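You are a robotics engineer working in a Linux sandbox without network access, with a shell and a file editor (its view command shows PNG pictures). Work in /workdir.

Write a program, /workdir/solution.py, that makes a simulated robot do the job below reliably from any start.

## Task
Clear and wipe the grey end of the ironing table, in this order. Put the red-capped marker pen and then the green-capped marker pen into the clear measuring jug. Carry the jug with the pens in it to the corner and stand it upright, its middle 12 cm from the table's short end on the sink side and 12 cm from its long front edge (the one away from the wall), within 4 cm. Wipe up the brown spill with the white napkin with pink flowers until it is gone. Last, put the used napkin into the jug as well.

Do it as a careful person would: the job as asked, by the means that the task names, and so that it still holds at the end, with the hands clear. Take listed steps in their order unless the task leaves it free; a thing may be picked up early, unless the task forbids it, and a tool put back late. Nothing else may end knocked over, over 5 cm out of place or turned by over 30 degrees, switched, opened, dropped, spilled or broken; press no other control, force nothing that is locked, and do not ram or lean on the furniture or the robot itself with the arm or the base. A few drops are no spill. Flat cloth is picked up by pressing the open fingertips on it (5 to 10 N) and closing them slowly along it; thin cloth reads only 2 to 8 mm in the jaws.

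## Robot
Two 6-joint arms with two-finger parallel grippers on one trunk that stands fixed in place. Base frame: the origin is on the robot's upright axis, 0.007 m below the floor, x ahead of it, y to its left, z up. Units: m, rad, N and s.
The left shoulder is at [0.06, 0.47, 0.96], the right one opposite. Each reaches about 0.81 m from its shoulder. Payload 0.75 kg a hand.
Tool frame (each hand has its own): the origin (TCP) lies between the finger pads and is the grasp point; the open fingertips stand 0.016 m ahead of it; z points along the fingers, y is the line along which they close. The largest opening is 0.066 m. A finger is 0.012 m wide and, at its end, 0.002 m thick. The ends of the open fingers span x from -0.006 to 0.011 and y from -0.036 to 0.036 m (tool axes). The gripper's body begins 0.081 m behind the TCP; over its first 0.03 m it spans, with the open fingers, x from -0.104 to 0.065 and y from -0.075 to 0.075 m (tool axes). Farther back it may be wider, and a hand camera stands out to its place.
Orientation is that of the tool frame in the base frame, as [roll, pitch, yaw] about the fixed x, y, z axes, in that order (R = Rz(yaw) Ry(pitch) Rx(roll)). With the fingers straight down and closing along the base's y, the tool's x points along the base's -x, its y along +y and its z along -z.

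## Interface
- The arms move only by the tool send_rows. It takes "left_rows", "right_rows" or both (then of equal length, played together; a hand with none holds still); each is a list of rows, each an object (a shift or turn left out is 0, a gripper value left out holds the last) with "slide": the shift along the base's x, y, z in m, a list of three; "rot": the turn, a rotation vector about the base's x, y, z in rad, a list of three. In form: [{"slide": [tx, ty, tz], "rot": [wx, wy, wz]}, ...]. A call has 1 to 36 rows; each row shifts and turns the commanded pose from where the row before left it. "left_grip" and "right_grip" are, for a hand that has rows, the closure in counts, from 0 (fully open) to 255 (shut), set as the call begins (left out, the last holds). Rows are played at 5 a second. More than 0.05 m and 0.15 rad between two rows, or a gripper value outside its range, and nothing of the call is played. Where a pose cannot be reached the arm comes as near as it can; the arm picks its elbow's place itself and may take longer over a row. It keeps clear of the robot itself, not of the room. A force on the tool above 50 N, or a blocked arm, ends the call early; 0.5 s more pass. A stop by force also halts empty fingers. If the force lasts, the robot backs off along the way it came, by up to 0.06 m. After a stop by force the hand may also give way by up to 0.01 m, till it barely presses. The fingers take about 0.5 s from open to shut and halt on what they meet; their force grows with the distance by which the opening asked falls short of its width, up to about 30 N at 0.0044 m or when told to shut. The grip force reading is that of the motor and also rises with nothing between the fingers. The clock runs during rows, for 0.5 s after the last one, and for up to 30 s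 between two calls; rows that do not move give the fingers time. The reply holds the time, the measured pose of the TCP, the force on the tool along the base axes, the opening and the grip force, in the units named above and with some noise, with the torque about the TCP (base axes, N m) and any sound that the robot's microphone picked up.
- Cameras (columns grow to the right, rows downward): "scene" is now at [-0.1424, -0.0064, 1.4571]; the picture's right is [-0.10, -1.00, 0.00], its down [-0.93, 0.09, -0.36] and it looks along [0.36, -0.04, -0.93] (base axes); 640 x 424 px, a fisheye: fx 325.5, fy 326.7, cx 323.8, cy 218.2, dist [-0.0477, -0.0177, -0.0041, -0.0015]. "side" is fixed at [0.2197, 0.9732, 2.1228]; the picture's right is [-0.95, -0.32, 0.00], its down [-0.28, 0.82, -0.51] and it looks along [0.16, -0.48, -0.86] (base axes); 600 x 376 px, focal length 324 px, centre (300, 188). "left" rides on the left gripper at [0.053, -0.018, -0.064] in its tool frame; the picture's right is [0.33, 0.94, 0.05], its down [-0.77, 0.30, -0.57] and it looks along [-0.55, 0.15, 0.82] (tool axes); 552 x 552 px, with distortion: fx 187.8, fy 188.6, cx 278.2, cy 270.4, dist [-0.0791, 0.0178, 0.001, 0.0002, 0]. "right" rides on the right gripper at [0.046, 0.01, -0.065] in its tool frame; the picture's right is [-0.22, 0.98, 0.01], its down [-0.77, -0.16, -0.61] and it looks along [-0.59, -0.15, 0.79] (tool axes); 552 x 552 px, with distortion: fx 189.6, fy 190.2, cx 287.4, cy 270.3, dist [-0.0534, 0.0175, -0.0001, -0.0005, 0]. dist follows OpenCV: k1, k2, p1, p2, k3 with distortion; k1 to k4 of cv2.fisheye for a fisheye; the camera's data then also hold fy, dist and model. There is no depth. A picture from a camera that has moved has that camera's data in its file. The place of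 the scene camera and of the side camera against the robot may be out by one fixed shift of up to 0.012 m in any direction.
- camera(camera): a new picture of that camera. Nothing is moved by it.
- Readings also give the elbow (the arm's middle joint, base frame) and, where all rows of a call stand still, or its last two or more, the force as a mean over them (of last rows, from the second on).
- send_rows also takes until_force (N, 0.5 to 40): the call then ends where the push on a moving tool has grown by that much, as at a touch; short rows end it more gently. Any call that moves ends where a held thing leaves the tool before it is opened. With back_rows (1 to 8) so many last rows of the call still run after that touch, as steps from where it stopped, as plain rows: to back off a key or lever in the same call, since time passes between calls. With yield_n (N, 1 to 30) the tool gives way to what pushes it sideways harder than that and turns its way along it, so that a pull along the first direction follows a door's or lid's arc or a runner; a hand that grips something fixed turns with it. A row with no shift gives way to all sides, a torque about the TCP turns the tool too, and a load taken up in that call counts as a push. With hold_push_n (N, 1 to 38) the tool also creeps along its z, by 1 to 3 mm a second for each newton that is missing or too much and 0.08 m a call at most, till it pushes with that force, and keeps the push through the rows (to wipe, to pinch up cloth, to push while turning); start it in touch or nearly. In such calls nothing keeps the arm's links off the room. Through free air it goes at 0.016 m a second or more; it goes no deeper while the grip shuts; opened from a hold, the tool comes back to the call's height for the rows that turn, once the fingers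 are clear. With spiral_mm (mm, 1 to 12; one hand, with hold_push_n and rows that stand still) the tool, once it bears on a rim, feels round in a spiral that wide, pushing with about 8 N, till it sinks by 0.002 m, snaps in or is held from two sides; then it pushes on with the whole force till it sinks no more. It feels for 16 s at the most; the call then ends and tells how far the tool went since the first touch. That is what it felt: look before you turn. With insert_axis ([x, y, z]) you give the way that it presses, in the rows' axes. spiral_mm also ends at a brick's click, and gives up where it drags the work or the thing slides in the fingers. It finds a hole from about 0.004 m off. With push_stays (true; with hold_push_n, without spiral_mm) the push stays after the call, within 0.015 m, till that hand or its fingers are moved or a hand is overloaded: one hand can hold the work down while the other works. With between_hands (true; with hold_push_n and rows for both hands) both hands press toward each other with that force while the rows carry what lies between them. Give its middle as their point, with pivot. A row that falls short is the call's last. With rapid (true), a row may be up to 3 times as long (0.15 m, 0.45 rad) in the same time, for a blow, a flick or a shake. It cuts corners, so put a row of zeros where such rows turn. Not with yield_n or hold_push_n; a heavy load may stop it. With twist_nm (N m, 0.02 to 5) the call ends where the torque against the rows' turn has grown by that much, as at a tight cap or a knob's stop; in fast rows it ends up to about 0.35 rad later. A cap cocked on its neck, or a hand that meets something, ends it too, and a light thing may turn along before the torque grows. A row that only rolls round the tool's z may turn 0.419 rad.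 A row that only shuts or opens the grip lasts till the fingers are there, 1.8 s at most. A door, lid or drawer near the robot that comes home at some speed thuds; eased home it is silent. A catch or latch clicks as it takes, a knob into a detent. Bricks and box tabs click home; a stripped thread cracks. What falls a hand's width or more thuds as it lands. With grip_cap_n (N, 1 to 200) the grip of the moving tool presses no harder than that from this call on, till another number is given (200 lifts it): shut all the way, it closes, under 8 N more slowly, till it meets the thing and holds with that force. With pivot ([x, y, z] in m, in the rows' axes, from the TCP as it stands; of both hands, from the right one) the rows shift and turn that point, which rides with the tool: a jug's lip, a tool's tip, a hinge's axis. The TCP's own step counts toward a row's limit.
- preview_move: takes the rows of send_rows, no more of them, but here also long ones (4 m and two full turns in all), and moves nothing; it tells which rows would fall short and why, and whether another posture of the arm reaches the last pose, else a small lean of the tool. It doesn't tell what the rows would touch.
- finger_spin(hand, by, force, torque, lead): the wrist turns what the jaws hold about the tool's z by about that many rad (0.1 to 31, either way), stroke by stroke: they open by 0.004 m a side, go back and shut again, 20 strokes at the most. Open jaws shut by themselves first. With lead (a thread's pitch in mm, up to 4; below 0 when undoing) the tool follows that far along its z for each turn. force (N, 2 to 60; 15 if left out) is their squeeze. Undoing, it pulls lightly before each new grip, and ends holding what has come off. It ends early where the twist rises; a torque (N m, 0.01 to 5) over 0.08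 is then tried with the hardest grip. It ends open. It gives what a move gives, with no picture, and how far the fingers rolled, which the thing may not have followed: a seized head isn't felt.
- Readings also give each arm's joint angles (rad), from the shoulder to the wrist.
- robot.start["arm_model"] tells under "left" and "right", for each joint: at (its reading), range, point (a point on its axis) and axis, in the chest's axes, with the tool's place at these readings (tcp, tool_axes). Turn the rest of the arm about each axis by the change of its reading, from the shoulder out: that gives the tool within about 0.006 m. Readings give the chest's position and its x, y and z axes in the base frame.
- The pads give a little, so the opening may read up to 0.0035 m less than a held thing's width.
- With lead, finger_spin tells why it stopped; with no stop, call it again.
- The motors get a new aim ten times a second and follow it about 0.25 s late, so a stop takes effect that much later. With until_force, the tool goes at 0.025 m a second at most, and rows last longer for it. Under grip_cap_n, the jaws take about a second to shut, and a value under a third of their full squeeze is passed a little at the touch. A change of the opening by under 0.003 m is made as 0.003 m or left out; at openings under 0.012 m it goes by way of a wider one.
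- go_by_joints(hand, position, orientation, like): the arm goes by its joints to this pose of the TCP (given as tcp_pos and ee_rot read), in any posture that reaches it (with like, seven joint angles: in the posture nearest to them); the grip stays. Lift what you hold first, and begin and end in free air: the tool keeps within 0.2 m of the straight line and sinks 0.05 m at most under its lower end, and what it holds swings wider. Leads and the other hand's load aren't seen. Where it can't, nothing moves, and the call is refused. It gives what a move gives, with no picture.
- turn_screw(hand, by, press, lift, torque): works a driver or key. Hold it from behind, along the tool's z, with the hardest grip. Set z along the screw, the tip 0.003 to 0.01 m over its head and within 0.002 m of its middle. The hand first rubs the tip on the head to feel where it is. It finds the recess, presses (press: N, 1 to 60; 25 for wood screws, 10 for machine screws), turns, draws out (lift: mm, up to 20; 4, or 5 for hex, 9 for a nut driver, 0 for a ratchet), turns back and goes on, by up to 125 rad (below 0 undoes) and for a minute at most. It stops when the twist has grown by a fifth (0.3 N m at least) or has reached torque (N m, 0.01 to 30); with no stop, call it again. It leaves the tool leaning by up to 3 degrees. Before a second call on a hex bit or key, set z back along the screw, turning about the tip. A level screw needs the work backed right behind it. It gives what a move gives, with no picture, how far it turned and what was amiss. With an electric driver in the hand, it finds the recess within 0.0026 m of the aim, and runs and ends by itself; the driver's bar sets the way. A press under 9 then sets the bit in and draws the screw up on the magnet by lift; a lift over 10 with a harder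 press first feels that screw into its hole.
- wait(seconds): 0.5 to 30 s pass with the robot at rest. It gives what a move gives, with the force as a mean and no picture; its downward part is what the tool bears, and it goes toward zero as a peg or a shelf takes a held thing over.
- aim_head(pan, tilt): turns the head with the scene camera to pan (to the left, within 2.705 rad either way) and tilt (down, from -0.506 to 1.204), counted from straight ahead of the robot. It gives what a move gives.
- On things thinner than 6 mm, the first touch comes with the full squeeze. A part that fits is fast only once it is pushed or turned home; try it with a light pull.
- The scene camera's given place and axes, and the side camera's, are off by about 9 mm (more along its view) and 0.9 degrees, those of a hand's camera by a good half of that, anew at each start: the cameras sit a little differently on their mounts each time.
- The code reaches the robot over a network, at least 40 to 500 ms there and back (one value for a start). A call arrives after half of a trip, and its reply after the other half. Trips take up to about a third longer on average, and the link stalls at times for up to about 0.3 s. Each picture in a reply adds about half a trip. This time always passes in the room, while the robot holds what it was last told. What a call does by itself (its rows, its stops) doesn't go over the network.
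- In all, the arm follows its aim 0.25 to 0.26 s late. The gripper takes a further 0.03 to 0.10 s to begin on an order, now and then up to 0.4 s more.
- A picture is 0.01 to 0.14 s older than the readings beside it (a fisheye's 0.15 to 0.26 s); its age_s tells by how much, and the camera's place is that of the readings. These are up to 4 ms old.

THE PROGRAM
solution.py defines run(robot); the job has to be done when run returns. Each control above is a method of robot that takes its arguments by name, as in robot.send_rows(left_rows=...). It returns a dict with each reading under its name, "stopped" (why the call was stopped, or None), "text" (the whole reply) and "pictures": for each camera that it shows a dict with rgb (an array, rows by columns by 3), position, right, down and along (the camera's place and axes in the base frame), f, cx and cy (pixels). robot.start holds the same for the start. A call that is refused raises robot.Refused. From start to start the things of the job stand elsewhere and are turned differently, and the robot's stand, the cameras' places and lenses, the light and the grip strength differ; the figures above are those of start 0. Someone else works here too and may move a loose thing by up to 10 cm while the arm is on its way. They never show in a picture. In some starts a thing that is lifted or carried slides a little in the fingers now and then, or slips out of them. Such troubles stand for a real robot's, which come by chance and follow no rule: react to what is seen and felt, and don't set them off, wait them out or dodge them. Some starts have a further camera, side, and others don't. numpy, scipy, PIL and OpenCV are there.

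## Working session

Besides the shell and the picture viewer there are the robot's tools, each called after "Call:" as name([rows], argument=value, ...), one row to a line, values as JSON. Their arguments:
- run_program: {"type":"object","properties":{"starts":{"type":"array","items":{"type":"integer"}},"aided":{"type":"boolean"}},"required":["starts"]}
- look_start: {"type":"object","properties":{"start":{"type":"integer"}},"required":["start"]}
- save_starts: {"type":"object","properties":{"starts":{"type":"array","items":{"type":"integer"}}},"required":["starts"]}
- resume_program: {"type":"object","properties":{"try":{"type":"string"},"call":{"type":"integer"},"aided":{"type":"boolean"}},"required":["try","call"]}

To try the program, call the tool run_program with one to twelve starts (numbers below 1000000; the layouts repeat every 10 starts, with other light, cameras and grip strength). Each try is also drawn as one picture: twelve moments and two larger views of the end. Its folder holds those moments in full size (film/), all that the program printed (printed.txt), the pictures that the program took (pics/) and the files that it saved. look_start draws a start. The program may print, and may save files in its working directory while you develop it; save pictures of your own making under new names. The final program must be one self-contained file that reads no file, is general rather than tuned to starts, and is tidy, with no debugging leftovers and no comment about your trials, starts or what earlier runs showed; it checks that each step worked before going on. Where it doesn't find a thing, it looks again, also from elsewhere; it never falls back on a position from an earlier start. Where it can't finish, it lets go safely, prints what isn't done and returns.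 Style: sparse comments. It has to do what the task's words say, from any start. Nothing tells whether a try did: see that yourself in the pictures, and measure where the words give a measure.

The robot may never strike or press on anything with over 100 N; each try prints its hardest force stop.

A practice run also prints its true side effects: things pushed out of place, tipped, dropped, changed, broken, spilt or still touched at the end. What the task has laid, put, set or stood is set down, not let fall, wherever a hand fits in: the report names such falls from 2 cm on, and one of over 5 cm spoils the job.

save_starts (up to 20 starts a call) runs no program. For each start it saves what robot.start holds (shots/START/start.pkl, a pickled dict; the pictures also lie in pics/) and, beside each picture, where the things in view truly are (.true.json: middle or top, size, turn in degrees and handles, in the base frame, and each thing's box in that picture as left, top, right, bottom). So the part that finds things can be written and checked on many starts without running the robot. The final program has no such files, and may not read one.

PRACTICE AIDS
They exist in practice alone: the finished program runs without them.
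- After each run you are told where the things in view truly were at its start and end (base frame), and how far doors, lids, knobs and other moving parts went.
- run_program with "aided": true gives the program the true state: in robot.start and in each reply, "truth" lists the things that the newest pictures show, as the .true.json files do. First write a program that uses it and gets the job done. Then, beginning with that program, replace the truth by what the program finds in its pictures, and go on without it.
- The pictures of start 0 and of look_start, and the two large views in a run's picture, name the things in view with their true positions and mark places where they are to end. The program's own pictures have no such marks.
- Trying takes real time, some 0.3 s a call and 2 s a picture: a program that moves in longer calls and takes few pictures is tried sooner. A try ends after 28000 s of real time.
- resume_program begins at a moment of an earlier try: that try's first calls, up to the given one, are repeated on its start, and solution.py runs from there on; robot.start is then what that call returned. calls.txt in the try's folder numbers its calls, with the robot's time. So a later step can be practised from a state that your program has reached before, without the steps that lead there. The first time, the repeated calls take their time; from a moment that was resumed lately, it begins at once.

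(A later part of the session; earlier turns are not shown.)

```bash
cd /workdir && wc -l parts/*.py && cat build.py && cat parts/50_job.py
```

```text
  187 parts/10_base.py
  230 parts/20_view.py
  451 parts/30_find.py
  116 parts/40_arm.py
  199 parts/45_plan.py
  449 parts/50_job.py
 1632 total
"""build.py final | dev | exp <script> <state.pkl>"""
import sys,glob,re,base64
src=''.join(open(f).read().rstrip('\n')+'\n\n' for f in sorted(glob.glob('/workdir/parts/*.py'))).rstrip('\n')+'\n'
if sys.argv[1]=='final':
    src=re.sub(r'^ *dbg\w*\(.*\n','',src,flags=re.M); assert 'dbg' not in src
else:
    if sys.argv[1]=='exp':
        src+=f'\n_BLOB = {base64.b64encode(open(sys.argv[3],"rb").read())!r}\n'+open(sys.argv[2]).read()+'\ndef run(robot):\n    experiment(_restore(robot, _BLOB))\n'
    if sys.argv[1]=='dev' and len(sys.argv)>2: src=src.replace('    while steps:',f'    steps = steps[:{sys.argv[2]}]\n    while steps:')
    src+=open('/workdir/dev/harness.py').read()
compile(src,'solution.py','exec'); open('/workdir/solution.py','w').write(src)

# ---------------------------------------------------------------- the job

# Viewpoints over the table: azimuth from the napkin's, distance from the shoulder, tilt, roll, side tilt.
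FIRST_VIEWS = [(-0.4, 0.42, 0.1, -0.3, 0.3), (-0.05, 0.56, 0.3, 0.0, 0.1), (0.15, 0.40, 0.2, 0.0, 0.0),
               (0.55, 0.48, 0.2, 0.0, -0.35)]
CLOSER_VIEWS = [(0.42, 0.52, 0.45, 0.0, -0.4), (0.36, 0.49, 0.1, -1.6, -0.5), (0.5, 0.5, 0.45, -2.4, -0.45),
                (0.3, 0.6, 0.6, -2.4, 0.1), (-0.24, 0.52, 0.25, -0.8, -0.4), (-0.05, 0.6, 0.55, 0.8, -0.3),
                (0.2, 0.56, 0.35, 2.4, 0.4), (-0.35, 0.47, 0.4, 1.6, 0.45)]
# Places of the table to search, from its end and its front, with tilt, roll and side tilt.
SEARCH_VIEWS = [((0.5, 0.25), 0.3, 0.0, 0.1), ((0.3, 0.3), 0.4, 0.0, 0.0), ((0.08, 0.25), 0.3, 0.0, -0.1),
                ((0.15, 0.35), 0.6, -2.4, 0.0), ((0.35, 0.2), 0.5, -2.4, 0.0)]
MOUTH_VIEWS = [(0.1, 0.0, -0.4), (-0.15, 0.0, 0.0), (0.1, 0.0, 0.4)]
NAMES = {"red": "red pen", "green": "green pen"}
CLEAR = 0.23
CLOTH_CLEAR = 0.36
CLOTH_RELEASE = 0.018
TUCK_WIDTH = 0.006


class Job:
    def __init__(self, robot):
        self.robot, self.arm = robot, Arm(robot)
        self.chain = self.arm.chain
        self.table = self.palette = self.planner = self.taken_from = self.jug_height = None
        self.things = {}
        self.contents = np.zeros((0, 3))
        self.hang = 0.0

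    @property
    def jug(self):
        return self.things["jug"]

    def height(self, over_table):
        return self.table.corner[2] + over_table

    # ------------------------------------------------------------ looking

    def napkin_azimuth(self):
        for park in (None, -0.6, 1.6):
            if park is not None:
                self.arm.move((self.chain.shoulder + 0.25 * heading(park) + 0.2 * UP, pointing(park)))
            for pan in (0.8, 1.4, 0.2):
                self.robot.aim_head(pan=pan, tilt=0.6)
                view = View(self.robot.camera(camera="scene")["pictures"]["scene"])
                spot = spot_napkin(view, self.chain.shoulder - 0.18 * UP)
                if spot is not None:
                    return self.chain.azimuth(spot)
        raise Trouble("the table with the napkin is not in sight")

    def survey(self):
        """Looks the table over from many sides, which also calibrates the arm."""
        azimuth, shoulder, views = self.napkin_azimuth(), self.chain.shoulder, []
        centre, over = shoulder + 0.62 * heading(azimuth) - 0.18 * UP, 0.32
        for plan, swing in ((FIRST_VIEWS, 0), (CLOSER_VIEWS, 0), (FIRST_VIEWS, -0.2), (CLOSER_VIEWS, -0.12)):
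            for off, distance, *turn in plan:
                p = at_height(shoulder + distance * heading(azimuth + swing + off), centre[2] + over)
                views.append(self.arm.look_from(p, pointing(azimuth + swing + off, *turn)))
            top, marks = level(self.chain, views, calibrate(self.chain, views, centre), centre)
            dbg("CAL", len(marks), np.degrees(self.chain.errors[:9]).round(2), (self.chain.errors[9:] * 1e3).round(1), top)
            if top is None:
                continue
            centre[2], over = top, 0.27
            if len(views) > len(FIRST_VIEWS) and self.map_table(views, centre):
                break
        else:
            raise Trouble("the table's corner was not found")
        for name in ("red", "green", "jug", "napkin", "spill"):
            self.things[name] = self.find(name, views, self.table.point(0.28, 0.25), 0.42)
        known = [thing.points if isinstance(thing, Patch) else thing.points() for thing in self.things.values() if thing]
        clutter = find_clutter(views, self.palette, self.table, np.vstack([self.table.corner, *known]), marks)
        self.planner = Planner(self.chain, self.table, clutter)
        for name, thing in self.things.items():
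            if thing is None:
                self.locate(name)
        self.jug_height = self.jug.height

    def map_table(self, views, centre):
        table, _ = find_table(views, centre, self.chain.shoulder)
        top = table and level(self.chain, views, cover_marks(views, table), table.point(0.28, 0.16))[0]
        if top is None:
            return False
        self.table, grey = find_table(views, at_height(centre, top), self.chain.shoulder)
        self.palette = Palette(grey)
        return self.table is not None

    def find(self, name, views, around, reach):
        around = at_height(around, self.height(0))
        if name == "jug":
            return JugFinder(views).find(around, reach, self.jug_height)
        if name == "napkin":
            return find_napkin(views, self.palette, self.table, around, reach + 0.13)
        if name == "spill":
            return find_spill(views, self.palette, self.table, around, reach)
        return find_pen(views, self.palette, name, around, reach)

    def view_of(self, target, over_table, tilt, roll=0.0, side=0.0):
        R = pointing(self.chain.azimuth(target), tilt, roll, side)
        p = target + R[:, 2] * (self.height(over_table) - target[2]) / R[2, 2]
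        self.arm.travel(p, R, self.height(CLEAR))
        return self.arm.look()

    def close_views(self, name):
        middle = self.things[name].middle
        if name == "jug":
            return [self.view_of(self.jug.top, self.jug.height + 0.09, 0.1, 0.0, side) for side in (-0.3, 0.3)]
        if name == "napkin":
            return [self.view_of(middle, CLEAR, 0.65, -2.4, 0.1), self.view_of(middle, CLEAR, 0.5, -1.2, -0.15)]
        return [self.view_of(middle, CLEAR, 0.25, 0.0, side) for side in (-0.15, 0.15)]

    def locate(self, name):
        """Looks at a thing where it was last seen; if it is gone, looks the table over for it."""
        for _ in range(4):
            if self.things[name] is None:
                views = [self.view_of(self.table.point(*spot), 0.3, *turn) for spot, *turn in SEARCH_VIEWS]
                self.things[name] = self.find(name, views, self.table.point(0.3, 0.25), 0.45)
            last = self.things[name]
            if last is not None:
                views = self.close_views(name)
                found = self.things[name] = self.find(name, views, last.middle, 0.2)
                if found is not None and gap(found.middle, last.middle) < (0.15 if name == "napkin" else 0.025):
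                    return views
        raise Trouble(f"the {NAMES.get(name, name)} was not found")

    # ------------------------------------------------------------ letting go

    def release(self, width, rise):
        self.arm.grip(width, rest=3)
        self.taken_from = None
        p, R = self.arm.target
        self.arm.move(self.chain.nearest(p + rise * UP, R), step=0.015)
        self.arm.grip(OPEN)

    def withdraw(self):
        """Puts back what the hand holds and lifts it clear."""
        if self.taken_from is not None and self.arm.holds:
            p, R = self.taken_from
            self.arm.travel(p + 0.03 * UP, R, max(p[2] + 0.05, self.arm.pose[0][2]), step=0.02)
            self.arm.touch_down(p[2])
            self.release(self.arm.width + 0.02, 0.07)
        if self.table is not None:
            p, R = self.arm.pose
            self.arm.travel(at_height(p, self.height(0.28)), R, self.height(0.28))

    # ------------------------------------------------------------ pens

    def put_pen(self, colour):
        for _ in range(7):
            held = self.take_pen(colour)
            if held is None:
                continue
            self.lower_pen(held)
            self.release(2 * held.radius + 0.008, 0.08)
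            views = [self.arm.look()] + self.locate("jug")
            self.contents, colours = find_contents(views, self.palette, self.jug)
            if colour in colours:
                del self.things[colour]
                return
        raise Trouble(f"the {NAMES[colour]} does not stay in the fingers")

    def take_pen(self, colour):
        """Returns the pen as it lies in the hand, or None."""
        arm, before = self.arm, None
        for _ in range(4):
            views, pen = self.locate(colour), self.things[colour]
            others = [self.jug]
            for other in set(NAMES) & set(self.things) - {colour}:
                self.things[other] = self.find(other, views, self.things[other].middle, 0.2) or self.things[other]
                others.append(self.things[other])
            width = 2 * pen.radius + 0.022
            p, R, pen = self.planner.pen_grasp(pen, width, np.vstack([thing.points() for thing in others]))
            arm.travel(p + 0.05 * UP, R, self.height(CLEAR))
            if pen_in_place(arm.look(), self.palette, colour, self.things[colour]) or unmoved(pen, before):
                break
            before = pen
        arm.grip(width)
        arm.steer(p + 0.018 * UP, R, 0.003)
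        arm.steer(p + 0.006 * UP, R, tries=1)
        arm.touch_down(p[2])
        arm.grip(0, rest=2)
        held, self.taken_from = pen.seen_from(*arm.pose), (p, R)
        held.middle[1] = held.axis[1] = 0
        arm.shift(0.06 * UP, step=0.015)
        if pen.radius < arm.width < 3 * pen.radius:
            return held
        self.withdraw()
        self.release(width, 0)
        return None

    def lower_pen(self, held):
        """Stands the held pen in the jug; ends early if it slips out."""
        arm = self.arm

        def look():
            at, facing = arm.pose
            return arm.look().hide(at + held.points(0.003) @ facing.T)

        doubted = None
        for attempt in range(6):
            jug = self.jug
            p, R = self.planner.pen_drop(held, jug, 2 * held.radius + 0.008, self.contents)
            over = p + (jug.height + 0.02) * UP
            arm.travel(over, R, over[2] + 0.02)
            for rise in (None, 0.05):
                if rise and arm.holds:
                    arm.move((p + rise * UP, R), step=0.015, rest=1)
                if not arm.holds:
                    return
                if not (unmoved(jug, doubted) or JugFinder([look()]).confirms(jug)):
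                    break
            else:
                if arm.steer(p + 0.025 * UP, R, 0.003, tries=2):
                    arm.steer(p, R, tries=1)
                return
            views = []
            for side in (-0.04, 0.04):
                back = R[:, 2] * (over[2] - jug.foot[2]) / R[2, 2] + (side * (1 + attempt)) * R[:, 1]
                arm.travel(at_height(jug.foot + back, over[2] + 0.02), R, over[2] + 0.02)
                views.append(look())
            found = self.find("jug", views, jug.foot, 0.25)
            if found is not None:
                self.contents = self.contents + found.foot - jug.foot
                self.things["jug"], doubted = found, jug
        raise Trouble("the jug was not found")

    # ------------------------------------------------------------ the jug

    def place_jug(self, within=0.018):
        goal = self.table.point(0.12, 0.12)
        for _ in range(7):
            if gap(self.jug.foot, goal) < within:
                return
            self.carry_jug(goal)
            views = self.locate("jug")
            self.contents, _ = find_contents(views, self.palette, self.jug)
            dbg("goal", goal, self.jug.foot)
        raise Trouble("the jug does not stay in the fingers")

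    def carry_jug(self, goal):
        arm, jug, width = self.arm, self.jug, 0.024
        p, R, turn = self.planner.jug_carry(jug, goal, width, self.contents, self.things["spill"].middle)
        arm.travel(p + 0.06 * UP, R, self.height(CLEAR))
        if not JugFinder([arm.look()]).confirms(jug):
            return
        arm.grip(width)
        arm.steer(p + 0.042 * UP, R, 0.003)
        arm.steer(p, R, 0.003, tries=2)
        arm.grip(0, rest=2)
        grasp = self.taken_from = arm.pose
        shares = np.linspace(0, 1, 3 + int(max(gap(goal, jug.foot) / 0.014, abs(turn) / 0.08)))
        way = [carried(grasp, jug.foot, jug.foot + s * (goal - jug.foot) + 0.05 * UP, s * turn) for s in shares]
        p, R = carried(grasp, jug.foot, goal, turn)
        if (arm.holds and arm.shift(0.055 * UP, step=0.012) and arm.play(way, rest=1)
                and arm.move((p + 0.025 * UP, R), step=0.01) and arm.steer(p + 0.012 * UP, R, tries=1)):
            arm.touch_down(p[2])
        elif arm.holds:
            arm.touch_down(grasp[0][2])
        self.release(width, 0.085)

    # ------------------------------------------------------------ the napkin

    def take_napkin(self):
        """Pinches the napkin by its middle, after sliding it nearer if that is out of reach."""
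        arm, before, slides = self.arm, None, 0
        for _ in range(8):
            self.release(OPEN, 0.03)
            self.locate("napkin")
            napkin = self.things["napkin"]
            p, R = self.planner.cloth_pinch(napkin, self.jug.points())
            arm.travel(p + 0.06 * UP, R, self.height(CLEAR))
            if not (napkin_in_place(arm.look(), self.palette, napkin) or unmoved(napkin, before)):
                before = napkin
                continue
            arm.move((p + 0.025 * UP, R), step=0.015)
            arm.steer(p + 0.008 * UP, R, tries=1)
            arm.touch_down(p[2] + 0.002)
            aim, facing = arm.target
            short = (napkin.middle - p) @ self.table.to_wall
            if short > 0.045 and slides < 2:
                way = -min(short - 0.02, 0.08) * self.table.to_wall
                end, turn = self.planner.cloth_slide(p, R, way, self.jug.points())
                arm.move((aim + end - p, facing @ R.T @ turn), step=0.012, turn=0.06)
                slides += 1
                continue
            for width in np.linspace(OPEN, 0, 6)[1:]:
                if not arm.grip(width):
                    arm.move((aim, facing), step=0.012)
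            crumpled = gap(napkin.points, napkin.middle).mean() < 0.075
            self.taken_from, self.hang = (p, R), max(0.3 if crumpled else 0.19, gap(napkin.points, p).max())
            if arm.holds and arm.shift(0.06 * UP, step=0.015) and arm.holds:
                return
        raise Trouble("the napkin does not stay in the fingers")

    def look_past_napkin(self, points):
        """A view of these points through the part of the picture that the held napkin leaves free."""
        def look():
            view = self.arm.look()
            view.free[cv2.dilate(self.palette.folds(view), np.ones((9, 9))) > 0] = 0
            return view

        height, at = self.height(CLOTH_CLEAR), self.arm.pose[0]
        if at[2] < height - 0.05:
            self.arm.travel(at_height(at, height), pointing(self.chain.azimuth(at), PEEK_TILT), self.height(CLEAR))
        self.arm.travel(*self.planner.peek(look(), points, height, self.jug.points()), height)
        return look()

    def check_jug(self):
        """Makes sure of the jug's place with the napkin in the hand; lays the napkin down if that fails."""
        if not self.arm.holds:
            return
        views, jug = [], self.jug
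        for aside in (0, 0, 0.07 * self.table.to_wall, -0.07 * self.table.to_sink):
            views.append(self.look_past_napkin(jug.points() + aside))
            if JugFinder(views[-1:]).confirms(jug):
                self.things["jug"] = jug
                return
            views[-1].settle()
            jug = self.find("jug", views, self.jug.foot, 0.2) or jug
        self.withdraw()
        self.locate("jug")

    def drops_left(self):
        """What is still brown of the spill, and whether all of its place could be seen."""
        views = []
        spots = unseen = self.spill_area()
        for _ in range(3):
            views.append(self.look_past_napkin(unseen))
            drops, unseen = find_drops(views, self.palette, spots)
            if len(unseen) < 0.04 * len(spots):
                return drops, True
        return drops, False

    def spill_area(self):
        spill = self.things["spill"]
        spots = Grid(spill.middle, 0.12, 0.002).points.reshape(-1, 3)
        return spots[(cKDTree(spill.points).query(spots)[0] < 0.03) & (gap(spots, self.jug.foot) > self.jug.radius())]

    def wipe(self):
        arm, stain = self.arm, self.things["spill"]
        for attempt in range(6):
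            if not arm.holds:
                self.take_napkin()
            dbg_state(self)
            if attempt == 0:
                self.check_jug()
            strokes = self.planner.strokes(stain, self.jug)
            p, R = strokes[0]
            if (arm.holds and arm.travel(p + 0.2 * UP, R, self.height(CLOTH_CLEAR))
                    and arm.move((p + 0.014 * UP, R), step=0.02)):
                arm.touch_down(p[2] + 0.004)
                lead = arm.target[0] - p
                arm.play([(q + lead, R) for q, _ in strokes])
                dbg_shots(self, ("scene",))
            if not arm.holds:
                continue
            drops, all_seen = self.drops_left()
            if len(drops) > 8 * attempt + 5:
                stain = Patch(drops)
            elif all_seen or attempt >= 2:
                return
        raise Trouble("some of the spill remains")

    def stow_napkin(self):
        for attempt in range(5):
            if not self.arm.holds:
                self.take_napkin()
            if attempt == 0:
                self.check_jug()
            dbg_state(self)
            if self.arm.holds:
                self.lower_napkin()
                dbg_state(self)
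            if self.tuck_in():
                return
        raise Trouble("the napkin does not stay in the jug")

    def lower_napkin(self):
        """Lowers the napkin in small circles, which draws its corners in over the rim."""
        arm, jug = self.arm, self.jug
        p, R = self.planner.stuffing(jug, CLOTH_RELEASE)
        heights = np.arange(self.hang + 0.015, 0.075, -0.0025)
        angles = 0.55 * np.arange(len(heights))
        radii = 0.65 * jug.radius() * np.minimum(angles, angles[::-1]).clip(0, 1)
        tilts = np.interp(heights, (0.2, 0.38), (0.5, 1.3))[:, None] * heading(self.chain.azimuth(p) - np.pi / 2)
        circling = [self.chain.nearest(*pose) for pose in
                    zip(jug.top + heights[:, None] * UP + radii[:, None] * heading(angles), expm(tilts) @ R)]
        if (arm.travel(*circling[0], circling[0][0][2]) and arm.move(*circling)
                and arm.move((jug.top + 0.03 * UP, R), (p + 0.025 * UP, R), step=0.015)):
            arm.steer(p, R, tries=1)
        self.release(CLOTH_RELEASE, 0.12)
        dbg_shots(self, ("scene",))

    def tuck_in(self):
        """Pushes down into the jug what hangs out of it; False if the napkin is not in there."""
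        for tucks in range(4):
            views = [self.view_of(self.jug.top, self.jug.height + 0.13, *turn) for turn in MOUTH_VIEWS]
            jug = self.things["jug"] = self.find("jug", views, self.jug.foot, 0.15) or self.jug
            filling, ways = find_folds(views, self.palette, jug)
            if filling < 0.1 or len(ways) <= tucks + 1 or tucks == 3:
                return filling >= 0.1
            self.tuck(ways[(ways @ ways.T > 0.85).sum(1).argmax()])

    def tuck(self, side):
        """Presses the napkin down inside the wall on this side and on towards the middle."""
        arm, jug = self.arm, self.jug
        p, R = self.planner.stuffing(jug, TUCK_WIDTH, side)
        middle, upright = self.planner.stuffing(jug, TUCK_WIDTH)
        arm.travel(at_height(p, jug.top[2] + 0.08), R, jug.top[2] + 0.1)
        arm.grip(TUCK_WIDTH)
        arm.move((at_height(p, jug.top[2] + 0.035), R), step=0.015)
        arm.steer(at_height(p, jug.top[2] + TIP), R, tries=1)
        arm.touch_down(p[2], 0.01, round((arm.pose[0][2] - p[2]) / 0.01))
        dbg_shots(self, ("scene",))
        arm.steer(at_height(middle, arm.pose[0][2]), upright, tries=1)
        arm.touch_down(middle[2], 0.01, round((arm.pose[0][2] - middle[2]) / 0.01))
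        self.release(TUCK_WIDTH, 0.12)
        dbg_shots(self, ("scene",))

    def check_result(self):
        self.locate("jug")
        self.place_jug(within=0.028)
        view = self.view_of(self.things["spill"].middle, 0.28, 0.1)
        if len(find_drops([view], self.palette, self.spill_area())[0]) > 50:
            raise Trouble("some of the spill remains")


def unmoved(thing, before):
    return before is not None and gap(thing.middle, before.middle) < 0.008


def run(robot):
    job = Job(robot)
    steps = [("looking the table over", job.survey),
             ("putting the red pen into the jug", lambda: job.put_pen("red")),
             ("putting the green pen into the jug", lambda: job.put_pen("green")),
             ("standing the jug at the corner", job.place_jug),
             ("wiping up the spill", job.wipe),
             ("putting the napkin into the jug", job.stow_napkin),
             ("confirming the jug's place and the clean table", job.check_result)]
    while steps:
        try:
            dbg("STEP", steps[0][0])
            steps[0][1]()
            dbg_state(job)
        except (Trouble, robot.Refused) as trouble:
            print(f"Stopped: {trouble}. Not done: {'; '.join(name for name, _ in steps)}.")
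            break
        steps.pop(0)
    job.withdraw()
```

```bash
cd /workdir && cat parts/10_base.py parts/20_view.py
```

```text
"""Pens into the jug, jug to the corner, spill wiped, napkin into the jug; all with the left arm."""
from dataclasses import dataclass, replace
from itertools import combinations, product

import cv2
import numpy as np
from numpy.linalg import norm
from scipy import ndimage
from scipy.optimize import minimize
from scipy.sparse import coo_matrix
from scipy.sparse.csgraph import connected_components
from scipy.spatial import cKDTree
from scipy.spatial.distance import cdist
from scipy.spatial.transform import Rotation

UP = np.array([0.0, 0.0, 1.0])
JOINTS = [0, 1, 3, 4, 5, 6]
OPEN = 0.066
TIP = 0.016
FOREARM_RADIUS = 0.03
JUG_FLOOR = 0.006
# Cross sections of a finger in the tool frame: z, x from, x to, thickness.
FINGER = [(TIP, -0.004, 0.010, 0.002), (-0.015, -0.008, 0.012, 0.016),
          (-0.036, -0.012, 0.016, 0.036), (-0.081, -0.020, 0.020, 0.036)]
# Boxes round the camera, the body, its bracket and the wrist, by opposite corners.
BODY = np.array([[(0.035, -0.040, -0.10), (0.072, 0.005, -0.058)], [(-0.045, -0.075, -0.15), (0.065, 0.075, -0.081)],
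                 [(-0.104, -0.035, -0.20), (0.0, 0.035, -0.081)], [(-0.05, -0.05, -0.26), (0.05, 0.05, -0.15)]])


class Trouble(Exception):
    """A step cannot be finished."""


# ---------------------------------------------------------------- geometry

def expm(w):
    return Rotation.from_rotvec(np.reshape(w, (-1, 3))).as_matrix().reshape(np.shape(w) + (3,))


def logm(R):
    return Rotation.from_matrix(R).as_rotvec()


def about(axis, angle):
    return expm(np.multiply.outer(angle, np.eye(3)["xyz".index(axis)]))


def unit(v):
    return v / np.maximum(norm(v, axis=-1, keepdims=True), 1e-9)


def heading(angle):
    return np.stack([np.cos(angle), np.sin(angle), np.zeros_like(angle)], -1)


def bearing(v):
    return np.arctan2(v[..., 1], v[..., 0])


def wrap(angle):
    return (angle + np.pi) % (2 * np.pi) - np.pi


def at_height(p, z):
    return np.array([p[0], p[1], z])


def gap(a, b):
    return norm((np.asarray(a) - b)[..., :2], axis=-1)


def pointing(azimuth, tilt=0.0, roll=0.0, side=0.0):
    """Fingers down, swung out along the azimuth by tilt and to its left by side."""
    return about("z", azimuth) @ about("x", side) @ about("y", np.pi - tilt) @ about("z", roll)


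def finger_sections(width, sign):
    return np.array([[(x, sign * (width / 2 + y), z) for x in (x0, x1) for y in (0, thick)]
                     for z, x0, x1, thick in FINGER])


def clearance(p, R, width, points, floor):
    """The room between the hand and these points, and between its body and the floor."""
    def outside(*beyond):
        return np.sqrt(sum(np.maximum(d, 0)**2 for d in beyond)) + np.minimum(np.maximum.reduce(beyond), 0)

    x, y, z = local = ((points - p) @ R).T
    depth, *profile = np.array(FINGER[::-1]).T
    x0, x1, thick = (np.interp(z, depth, values) for values in profile)
    parts = [outside(np.maximum(x0 - x, x - x1), abs(abs(y) - (width + thick) / 2) - thick / 2,
                     np.maximum(depth[0] - z, z - TIP))]
    parts += [outside(*np.maximum(low[:, None] - local, local - high[:, None])) for low, high in BODY]
    return np.min(parts, initial=p[2] + (BODY * R[2]).min(1).sum(1).min() - floor)


def tip_drop(R, width):
    """How far the lowest corner of the fingertips lies under the TCP."""
    return -(R[..., 2, :] @ np.vstack([finger_sections(width, sign)[0] for sign in (-1, 1)]).T).min(-1)


class Chain:
    """Kinematics of the left arm and the errors of its joint zeros, camera mount and footing."""

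    def __init__(self, start):
        model = start["arm_model"]["left"]
        point = np.array(model["point"])
        self.shoulder = point[1] + start["chest position"]
        self.upper = norm(point[3] - point[1])
        self.fore = norm(point[5] - point[3])
        self.hand = norm(model["tcp"] - point[5])
        upper = about("z", model["at"][0]) @ (point[3] - point[1])
        self.kink = np.arctan2(upper[0], upper[2]) - model["at"][1]
        self.low, self.high = np.array(model["range"])[JOINTS].T
        self.low[2:5] = self.kink + 0.42, -2.0, 0.25
        self.high[3:5] = 2.0, 2.12
        self.errors = np.zeros(12)
        self.lean = np.eye(3)

    def forward(self, q):
        yaw, a, b = about("z", -q[0]), q[1] + self.kink, q[1] + q[2]
        wrist = yaw @ [self.upper * np.sin(a) + self.fore * np.sin(b), 0,
                       self.upper * np.cos(a) + self.fore * np.cos(b)]
        R = yaw @ about("y", b) @ about("z", -q[3]) @ about("y", q[4]) @ about("z", -q[5])
        return self.shoulder + wrist + self.hand * R[:, 2], R

    def arm_angles(self, wrist):
        """The arm's azimuth, the upper arm's angle from upright and the elbow's bend."""
        reach = wrist - self.shoulder
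        out, up = gap(reach, 0), reach[..., 2]
        cosine = (out**2 + up**2 - self.upper**2 - self.fore**2) / (2 * self.upper * self.fore)
        bend = np.arccos(np.clip(cosine, -1, 1))
        a = np.arctan2(out, up) - np.arctan2(self.fore * np.sin(bend), self.upper + self.fore * np.cos(bend))
        return bearing(reach), a, bend

    def forearm(self, p, R):
        wrist = p - self.hand * R[:, 2]
        yaw, a, _ = self.arm_angles(wrist)
        return np.linspace(wrist, self.shoulder + self.upper * (np.sin(a) * heading(yaw) + np.cos(a) * UP), 20)

    def inverse(self, p, R):
        yaw, a, bend = self.arm_angles(p - self.hand * R[..., 2])
        M = np.swapaxes(about("z", yaw) @ about("y", a + bend), -1, -2) @ R
        return np.stack([-yaw, a - self.kink, bend + self.kink, -np.arctan2(M[..., 1, 2], M[..., 0, 2]),
                         np.arccos(np.clip(M[..., 2, 2], -1, 1)), -np.arctan2(M[..., 2, 1], -M[..., 2, 0])], -1)

    def joints(self, p, R):
        """The joint readings at a true pose."""
        return self.inverse(self.shoulder + (p - self.shoulder) @ self.lean, self.lean.T @ R) - self.errors[:6]

    def pose(self, q, errors=None):
        """The true pose at these joint readings."""
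        p, R = self.forward(q + (self.errors if errors is None else errors)[:6])
        return self.shoulder + self.lean @ (p - self.shoulder), self.lean @ R

    def as_read(self, p, R):
        return self.forward(self.joints(p, R))

    def as_true(self, p, R):
        return self.pose(self.inverse(p, R))

    def slack(self, p, R):
        """The least angle that any joint has left at this pose; below zero it is out of reach."""
        q = self.joints(p, R)
        return np.minimum(q - self.low, self.high - q).min(-1) - 0.05

    def nearest(self, p, R):
        """A pose within reach at the same height, drawn in or turned as little as needed."""
        for _ in range(60):
            q = self.joints(p, R)
            if q[2] < self.low[2] + 0.05:
                p = p - 0.006 * heading(self.azimuth(p - self.hand * R[:, 2]))
            elif self.slack(p, R) < -0.005:
                R = self.pose(q.clip(self.low + 0.05, self.high - 0.05))[1]
            else:
                break
        return p, R

    def ascent(self, p, R, height):
        """Poses from this one up to the height, yielding little by little to the joints' limits."""
        poses = [self.nearest(p, R)]
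        for z in np.linspace(p[2], height, 1 + 3 * int(max(0, height - p[2] + 0.02) / 0.027))[1:]:
            poses.append(self.nearest(at_height(poses[-1][0], z), poses[-1][1]))
        return poses[::3]

    def azimuth(self, p):
        return bearing(p - self.shoulder)


# ---------------------------------------------------------------- pictures

class Grid:
    """A level raster: columns run along x, rows along y."""

    def __init__(self, centre, half, step):
        self.step = step
        self.origin = np.array([centre[0] - half, centre[1] - half, centre[2]])
        cells = np.arange(int(2 * half / step) + 1)
        self.points = self.point(np.stack(np.meshgrid(cells, cells), -1))

    def point(self, cell):
        cell = np.asarray(cell, float)
        return self.origin + self.step * np.concatenate([cell, 0 * cell[..., :1]], -1)

    def cell(self, p):
        return (np.asarray(p) - self.origin)[..., :2] / self.step

    def disc(self, radius):
        n = 2 * max(1, round(radius / self.step)) + 1
        return cv2.getStructuringElement(cv2.MORPH_ELLIPSE, (n, n))


def lookup(image, uv):
    flat = uv.reshape(-1, uv.shape[-2], 2).astype(np.float32)
    found = cv2.remap(image, flat, None, cv2.INTER_LINEAR, borderMode=cv2.BORDER_CONSTANT)
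    return found.reshape(uv.shape[:-1] + image.shape[2:])


class View:
    """A picture with its camera."""

    def __init__(self, picture):
        self.rgb = np.ascontiguousarray(picture["rgb"], np.uint8)
        self.place = np.array(picture["position"], float)
        self.axes = expm(logm(np.array([picture[k] for k in ("right", "down", "along")]).T))
        self.focal = np.array([picture["f"], picture.get("fy", picture["f"])])
        self.middle = np.array([picture["cx"], picture["cy"]])
        self.dist = np.array(picture.get("dist", np.zeros(5)), float)
        self.fisheye = picture.get("model") == "fisheye"
        self.free = np.zeros(self.rgb.shape[:2], np.uint8)
        self.free[3:-3, 3:-3] = 255

    def pixels(self, points):
        local = (np.asarray(points) - self.place) @ self.axes
        xy = (local[..., :2] / np.maximum(local[..., 2:], 1e-4)).clip(-8, 8)
        r2, d = (xy**2).sum(-1, keepdims=True), self.dist
        if self.fisheye:
            r = np.sqrt(r2) + 1e-9
            angle = np.arctan(r)
            xy = xy * angle * np.polyval([*d[::-1], 1], angle**2) / r
        else:
            skew = d[[3, 2]]
            xy = xy * (np.polyval([d[4], d[1], d[0], 1], r2) + 2 * (xy @ skew)[..., None]) + r2 * skew
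        return (xy * self.focal + self.middle).clip(-3000, 3000)

    def local_rays(self, uv):
        K = np.array([[self.focal[0], 0, self.middle[0]], [0, self.focal[1], self.middle[1]], [0, 0, 1]])
        uv = np.asarray(uv, float).reshape(-1, 1, 2)
        if self.fisheye:
            xy = cv2.fisheye.undistortPoints(uv, K, self.dist)
        else:
            xy = cv2.undistortPointsIter(uv, K, self.dist, None, None, (3, 30, 1e-6))
        return unit(np.c_[xy[:, 0], np.ones(len(xy))])

    def hide(self, points):
        cv2.fillConvexPoly(self.free, cv2.convexHull(self.pixels(points).astype(np.int32)), 0)
        return self

    def sample(self, points, image=None):
        """The picture at these points of the room, and which of them it shows."""
        uv = self.pixels(points)
        return lookup(self.rgb if image is None else image, uv), lookup(self.free, uv) == 255


class HandView(View):
    """A picture of the hand camera, placed by the calibrated arm, with the fingers masked."""

    def __init__(self, picture, chain, read_pose, width):
        super().__init__(picture)
        self.chain, self.joints, self.width = chain, chain.inverse(*read_pose), width
        p, R = read_pose
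        self.mount = R.T @ (self.place - p), R.T @ self.axes
        self.settle()

    def pose(self, errors):
        p, R = self.chain.pose(self.joints, errors)
        return p + R @ (self.mount[0] + errors[9:]), R @ expm(errors[6:9]) @ self.mount[1]

    def settle(self):
        self.place, self.axes = self.pose(self.chain.errors)
        self.tool = p, R = self.chain.pose(self.joints)
        hidden = np.zeros_like(self.free)
        for sign in (-1, 1):
            sections = finger_sections(self.width, sign)
            for a, b in zip(sections, sections[1:]):
                uv = self.pixels(np.linspace(a, b, 5).reshape(-1, 3) @ R.T + p)
                cv2.fillConvexPoly(hidden, cv2.convexHull(uv.astype(np.int32)), 255)
        hidden[int(0.88 * len(hidden)):] = 255
        margin = 15 if self.chain.errors.any() else 41
        self.free[3:-3, 3:-3] = 255 - cv2.dilate(hidden, np.ones((margin, margin), np.uint8))[3:-3, 3:-3]


# ---------------------------------------------------------------- calibration

@dataclass
class Features:
    ground: np.ndarray
    rays: np.ndarray
    codes: np.ndarray
    angles: np.ndarray


def features(view, grid):
    """SIFT features of the picture as it would look from straight above."""
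    rgb, seen = view.sample(grid.points)
    grey = cv2.cvtColor(rgb, cv2.COLOR_RGB2GRAY)
    sift = cv2.SIFT_create(1500, contrastThreshold=0.012)
    keys = [k for k in sift.detect(grey, cv2.erode(seen.astype(np.uint8), grid.disc(0.008))) if k.size < 22]
    keys, codes = sift.compute(grey, keys + [cv2.KeyPoint(0, 0, 2)] * max(0, 2 - len(keys)))
    ground = grid.point(np.array([k.pt for k in keys]) - 0.25)
    return Features(ground, view.local_rays(view.pixels(ground)), unit(np.sqrt(codes)),
                    np.radians([k.angle for k in keys]))


def feature_tracks(views, found, tolerance):
    """Marks seen in three views or more: for each sighting its view, its mark and its ray."""
    first = np.cumsum([0] + [len(f.rays) for f in found])
    links = []
    for i, j in combinations(range(len(views)), 2):
        a, b, base = found[i], found[j], views[j].place - views[i].place
        off_plane = unit(np.cross(a.rays @ views[i].axes.T, base)) @ views[j].axes @ b.rays.T
        possible = ((abs(off_plane) < tolerance) & (np.cos(a.angles[:, None] - b.angles) > 0.92)
                    & (cdist(a.ground, b.ground) < 0.7 * (norm(base) + tolerance)))
        likeness = np.where(possible, a.codes @ b.codes.T, 0)
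        each, best = np.arange(len(likeness)), likeness.argmax(1)
        second, top = np.partition(likeness, -2, axis=1)[:, -2:].T
        good = (1 - top < 0.5 * (1 - np.maximum(second, 0.88))) & (likeness.argmax(0)[best] == each)
        links.append(np.c_[each + first[i], best + first[j]][good])
    links = np.vstack(links)
    _, mark = connected_components(coo_matrix((np.ones(len(links)), links.T), (first[-1],) * 2), directed=False)
    owner = np.repeat(np.arange(len(views)), np.diff(first))
    sightings = coo_matrix((np.ones(len(mark)), (mark, owner))).toarray()
    keep = (sightings[mark, owner] == 1) & ((sightings == 1).sum(1) >= 3)[mark]
    return owner[keep], np.unique(mark[keep], return_inverse=True)[1], np.vstack([f.rays for f in found])[keep]


def calibrate(chain, views, centre):
    """Finds the chain's errors from overlapping views. Returns the marks that it placed in the room."""
    grid = Grid(centre, 0.55, 0.0015)
    found = [features(view, grid) for view in views]
    for tolerance in (0.25, 0.03, 0.01):
        marks = bundle_adjust(chain, views, centre, *feature_tracks(views, found, tolerance))
    return marks


def bundle_adjust(chain, views, centre, owner, mark, rays):
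    if len(mark) < 90:
        return np.zeros((0, 3))
    spread = np.repeat([0.008, 0.06, 0.006, 0.005], 3)
    noise = 0.002

    def per_mark(values):
        total = np.zeros((mark.max() + 1,) + values.shape[1:])
        np.add.at(total, mark, values)
        return total

    def sight_lines(errors):
        places, axes = map(np.array, zip(*(v.pose(errors) for v in views)))
        return places[owner], np.einsum("nij,nj->ni", axes[owner], rays)

    def misses(errors):
        start, along = sight_lines(errors)
        return unit(points[mark] - start) - along

    errors = chain.errors.copy()
    start, along = sight_lines(errors)
    hits = start + along * (centre[2] - start[:, 2:]) / np.minimum(along[:, 2:], -0.1)
    points = per_mark(hits) / np.bincount(mark)[:, None]
    for tolerance in np.r_[np.geomspace(0.08, noise, 25), [noise] * 8]:
        miss = misses(errors)
        weight = (1 / (1 + (norm(miss, axis=1) / tolerance)**2) / tolerance**2)[:, None, None]
        reach = points[mark] - sight_lines(errors)[0]
        u = unit(reach)
        by_point = (np.eye(3) - u[:, :, None] * u[:, None]) / norm(reach, axis=1)[:, None, None]
        by_error = np.stack([(misses(errors + d) - miss) / 1e-5 for d in 1e-5 * np.eye(12)], -1)
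        doubt = np.linalg.inv(per_mark(weight * by_point @ by_point) + 25 * np.eye(3))
        cross = per_mark(weight * by_point @ by_error)
        pull = per_mark(weight * by_point @ miss[..., None])
        passed = np.swapaxes(cross, 1, 2) @ doubt
        weighted = np.swapaxes(weight * by_error, 1, 2)
        normal = (weighted @ by_error).sum(0) - (passed @ cross).sum(0) + np.diag(spread**-2)
        slope = ((weighted @ miss[..., None]).sum(0) - (passed @ pull).sum(0))[:, 0] + errors / spread**2
        step = -np.linalg.solve(normal, slope)
        errors = errors + step
        points = points - (doubt @ (pull + cross @ step[:, None]))[..., 0].clip(-0.05, 0.05)
    fits = norm(misses(errors), axis=1) < 2.5 * noise
    if fits.mean() < 0.5:
        return np.zeros((0, 3))
    chain.errors = errors
    for view in views:
        view.settle()
    return points[(per_mark(1.0 * ~fits) == 0) & (doubt[:, 2, 2] < 0.007**2)]


def level(chain, views, marks, centre):
    """Leans the chain so that the table is level. Returns the table's height and the levelled marks."""
    near = marks[(gap(marks, centre) < 0.45) & (abs(marks[:, 2] - centre[2]) < 0.2)] - centre
    if len(near) < 30:
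        return None, marks
    terms = np.c_[near[:, :2], np.ones(len(near))]
    weight = 1 / np.sqrt((cdist(near, near) < 0.05).sum(1))
    bins = np.arange(-0.22, 0.22, 0.001)
    slopes = np.array(list(product(np.linspace(-0.045, 0.045, 13), repeat=2)))
    votes = ndimage.gaussian_filter1d(
        [np.histogram(near[:, 2] - near[:, :2] @ s, bins, weights=weight)[0] for s in slopes], 3)
    lowest = np.argmax(votes.max(0) > 0.5 * votes.max())
    i, k = np.unravel_index((votes * (np.arange(votes.shape[1]) < lowest + 25)).argmax(), votes.shape)
    plane = np.r_[slopes[i], bins[k]]
    for _ in range(20):
        weighted = terms.T * weight * np.exp(-((terms @ plane - near[:, 2]) / 0.005)**2)
        plane = np.linalg.solve(weighted @ terms + np.diag([0.01, 0.01, 0]), weighted @ near[:, 2])
    turn = expm([-plane[1], plane[0], 0])
    chain.lean = turn @ chain.lean
    for view in views:
        view.settle()
    levelled = chain.shoulder + (np.vstack([centre + plane[2] * UP, marks]) - chain.shoulder) @ turn.T
    return levelled[0, 2], levelled[1:]
```

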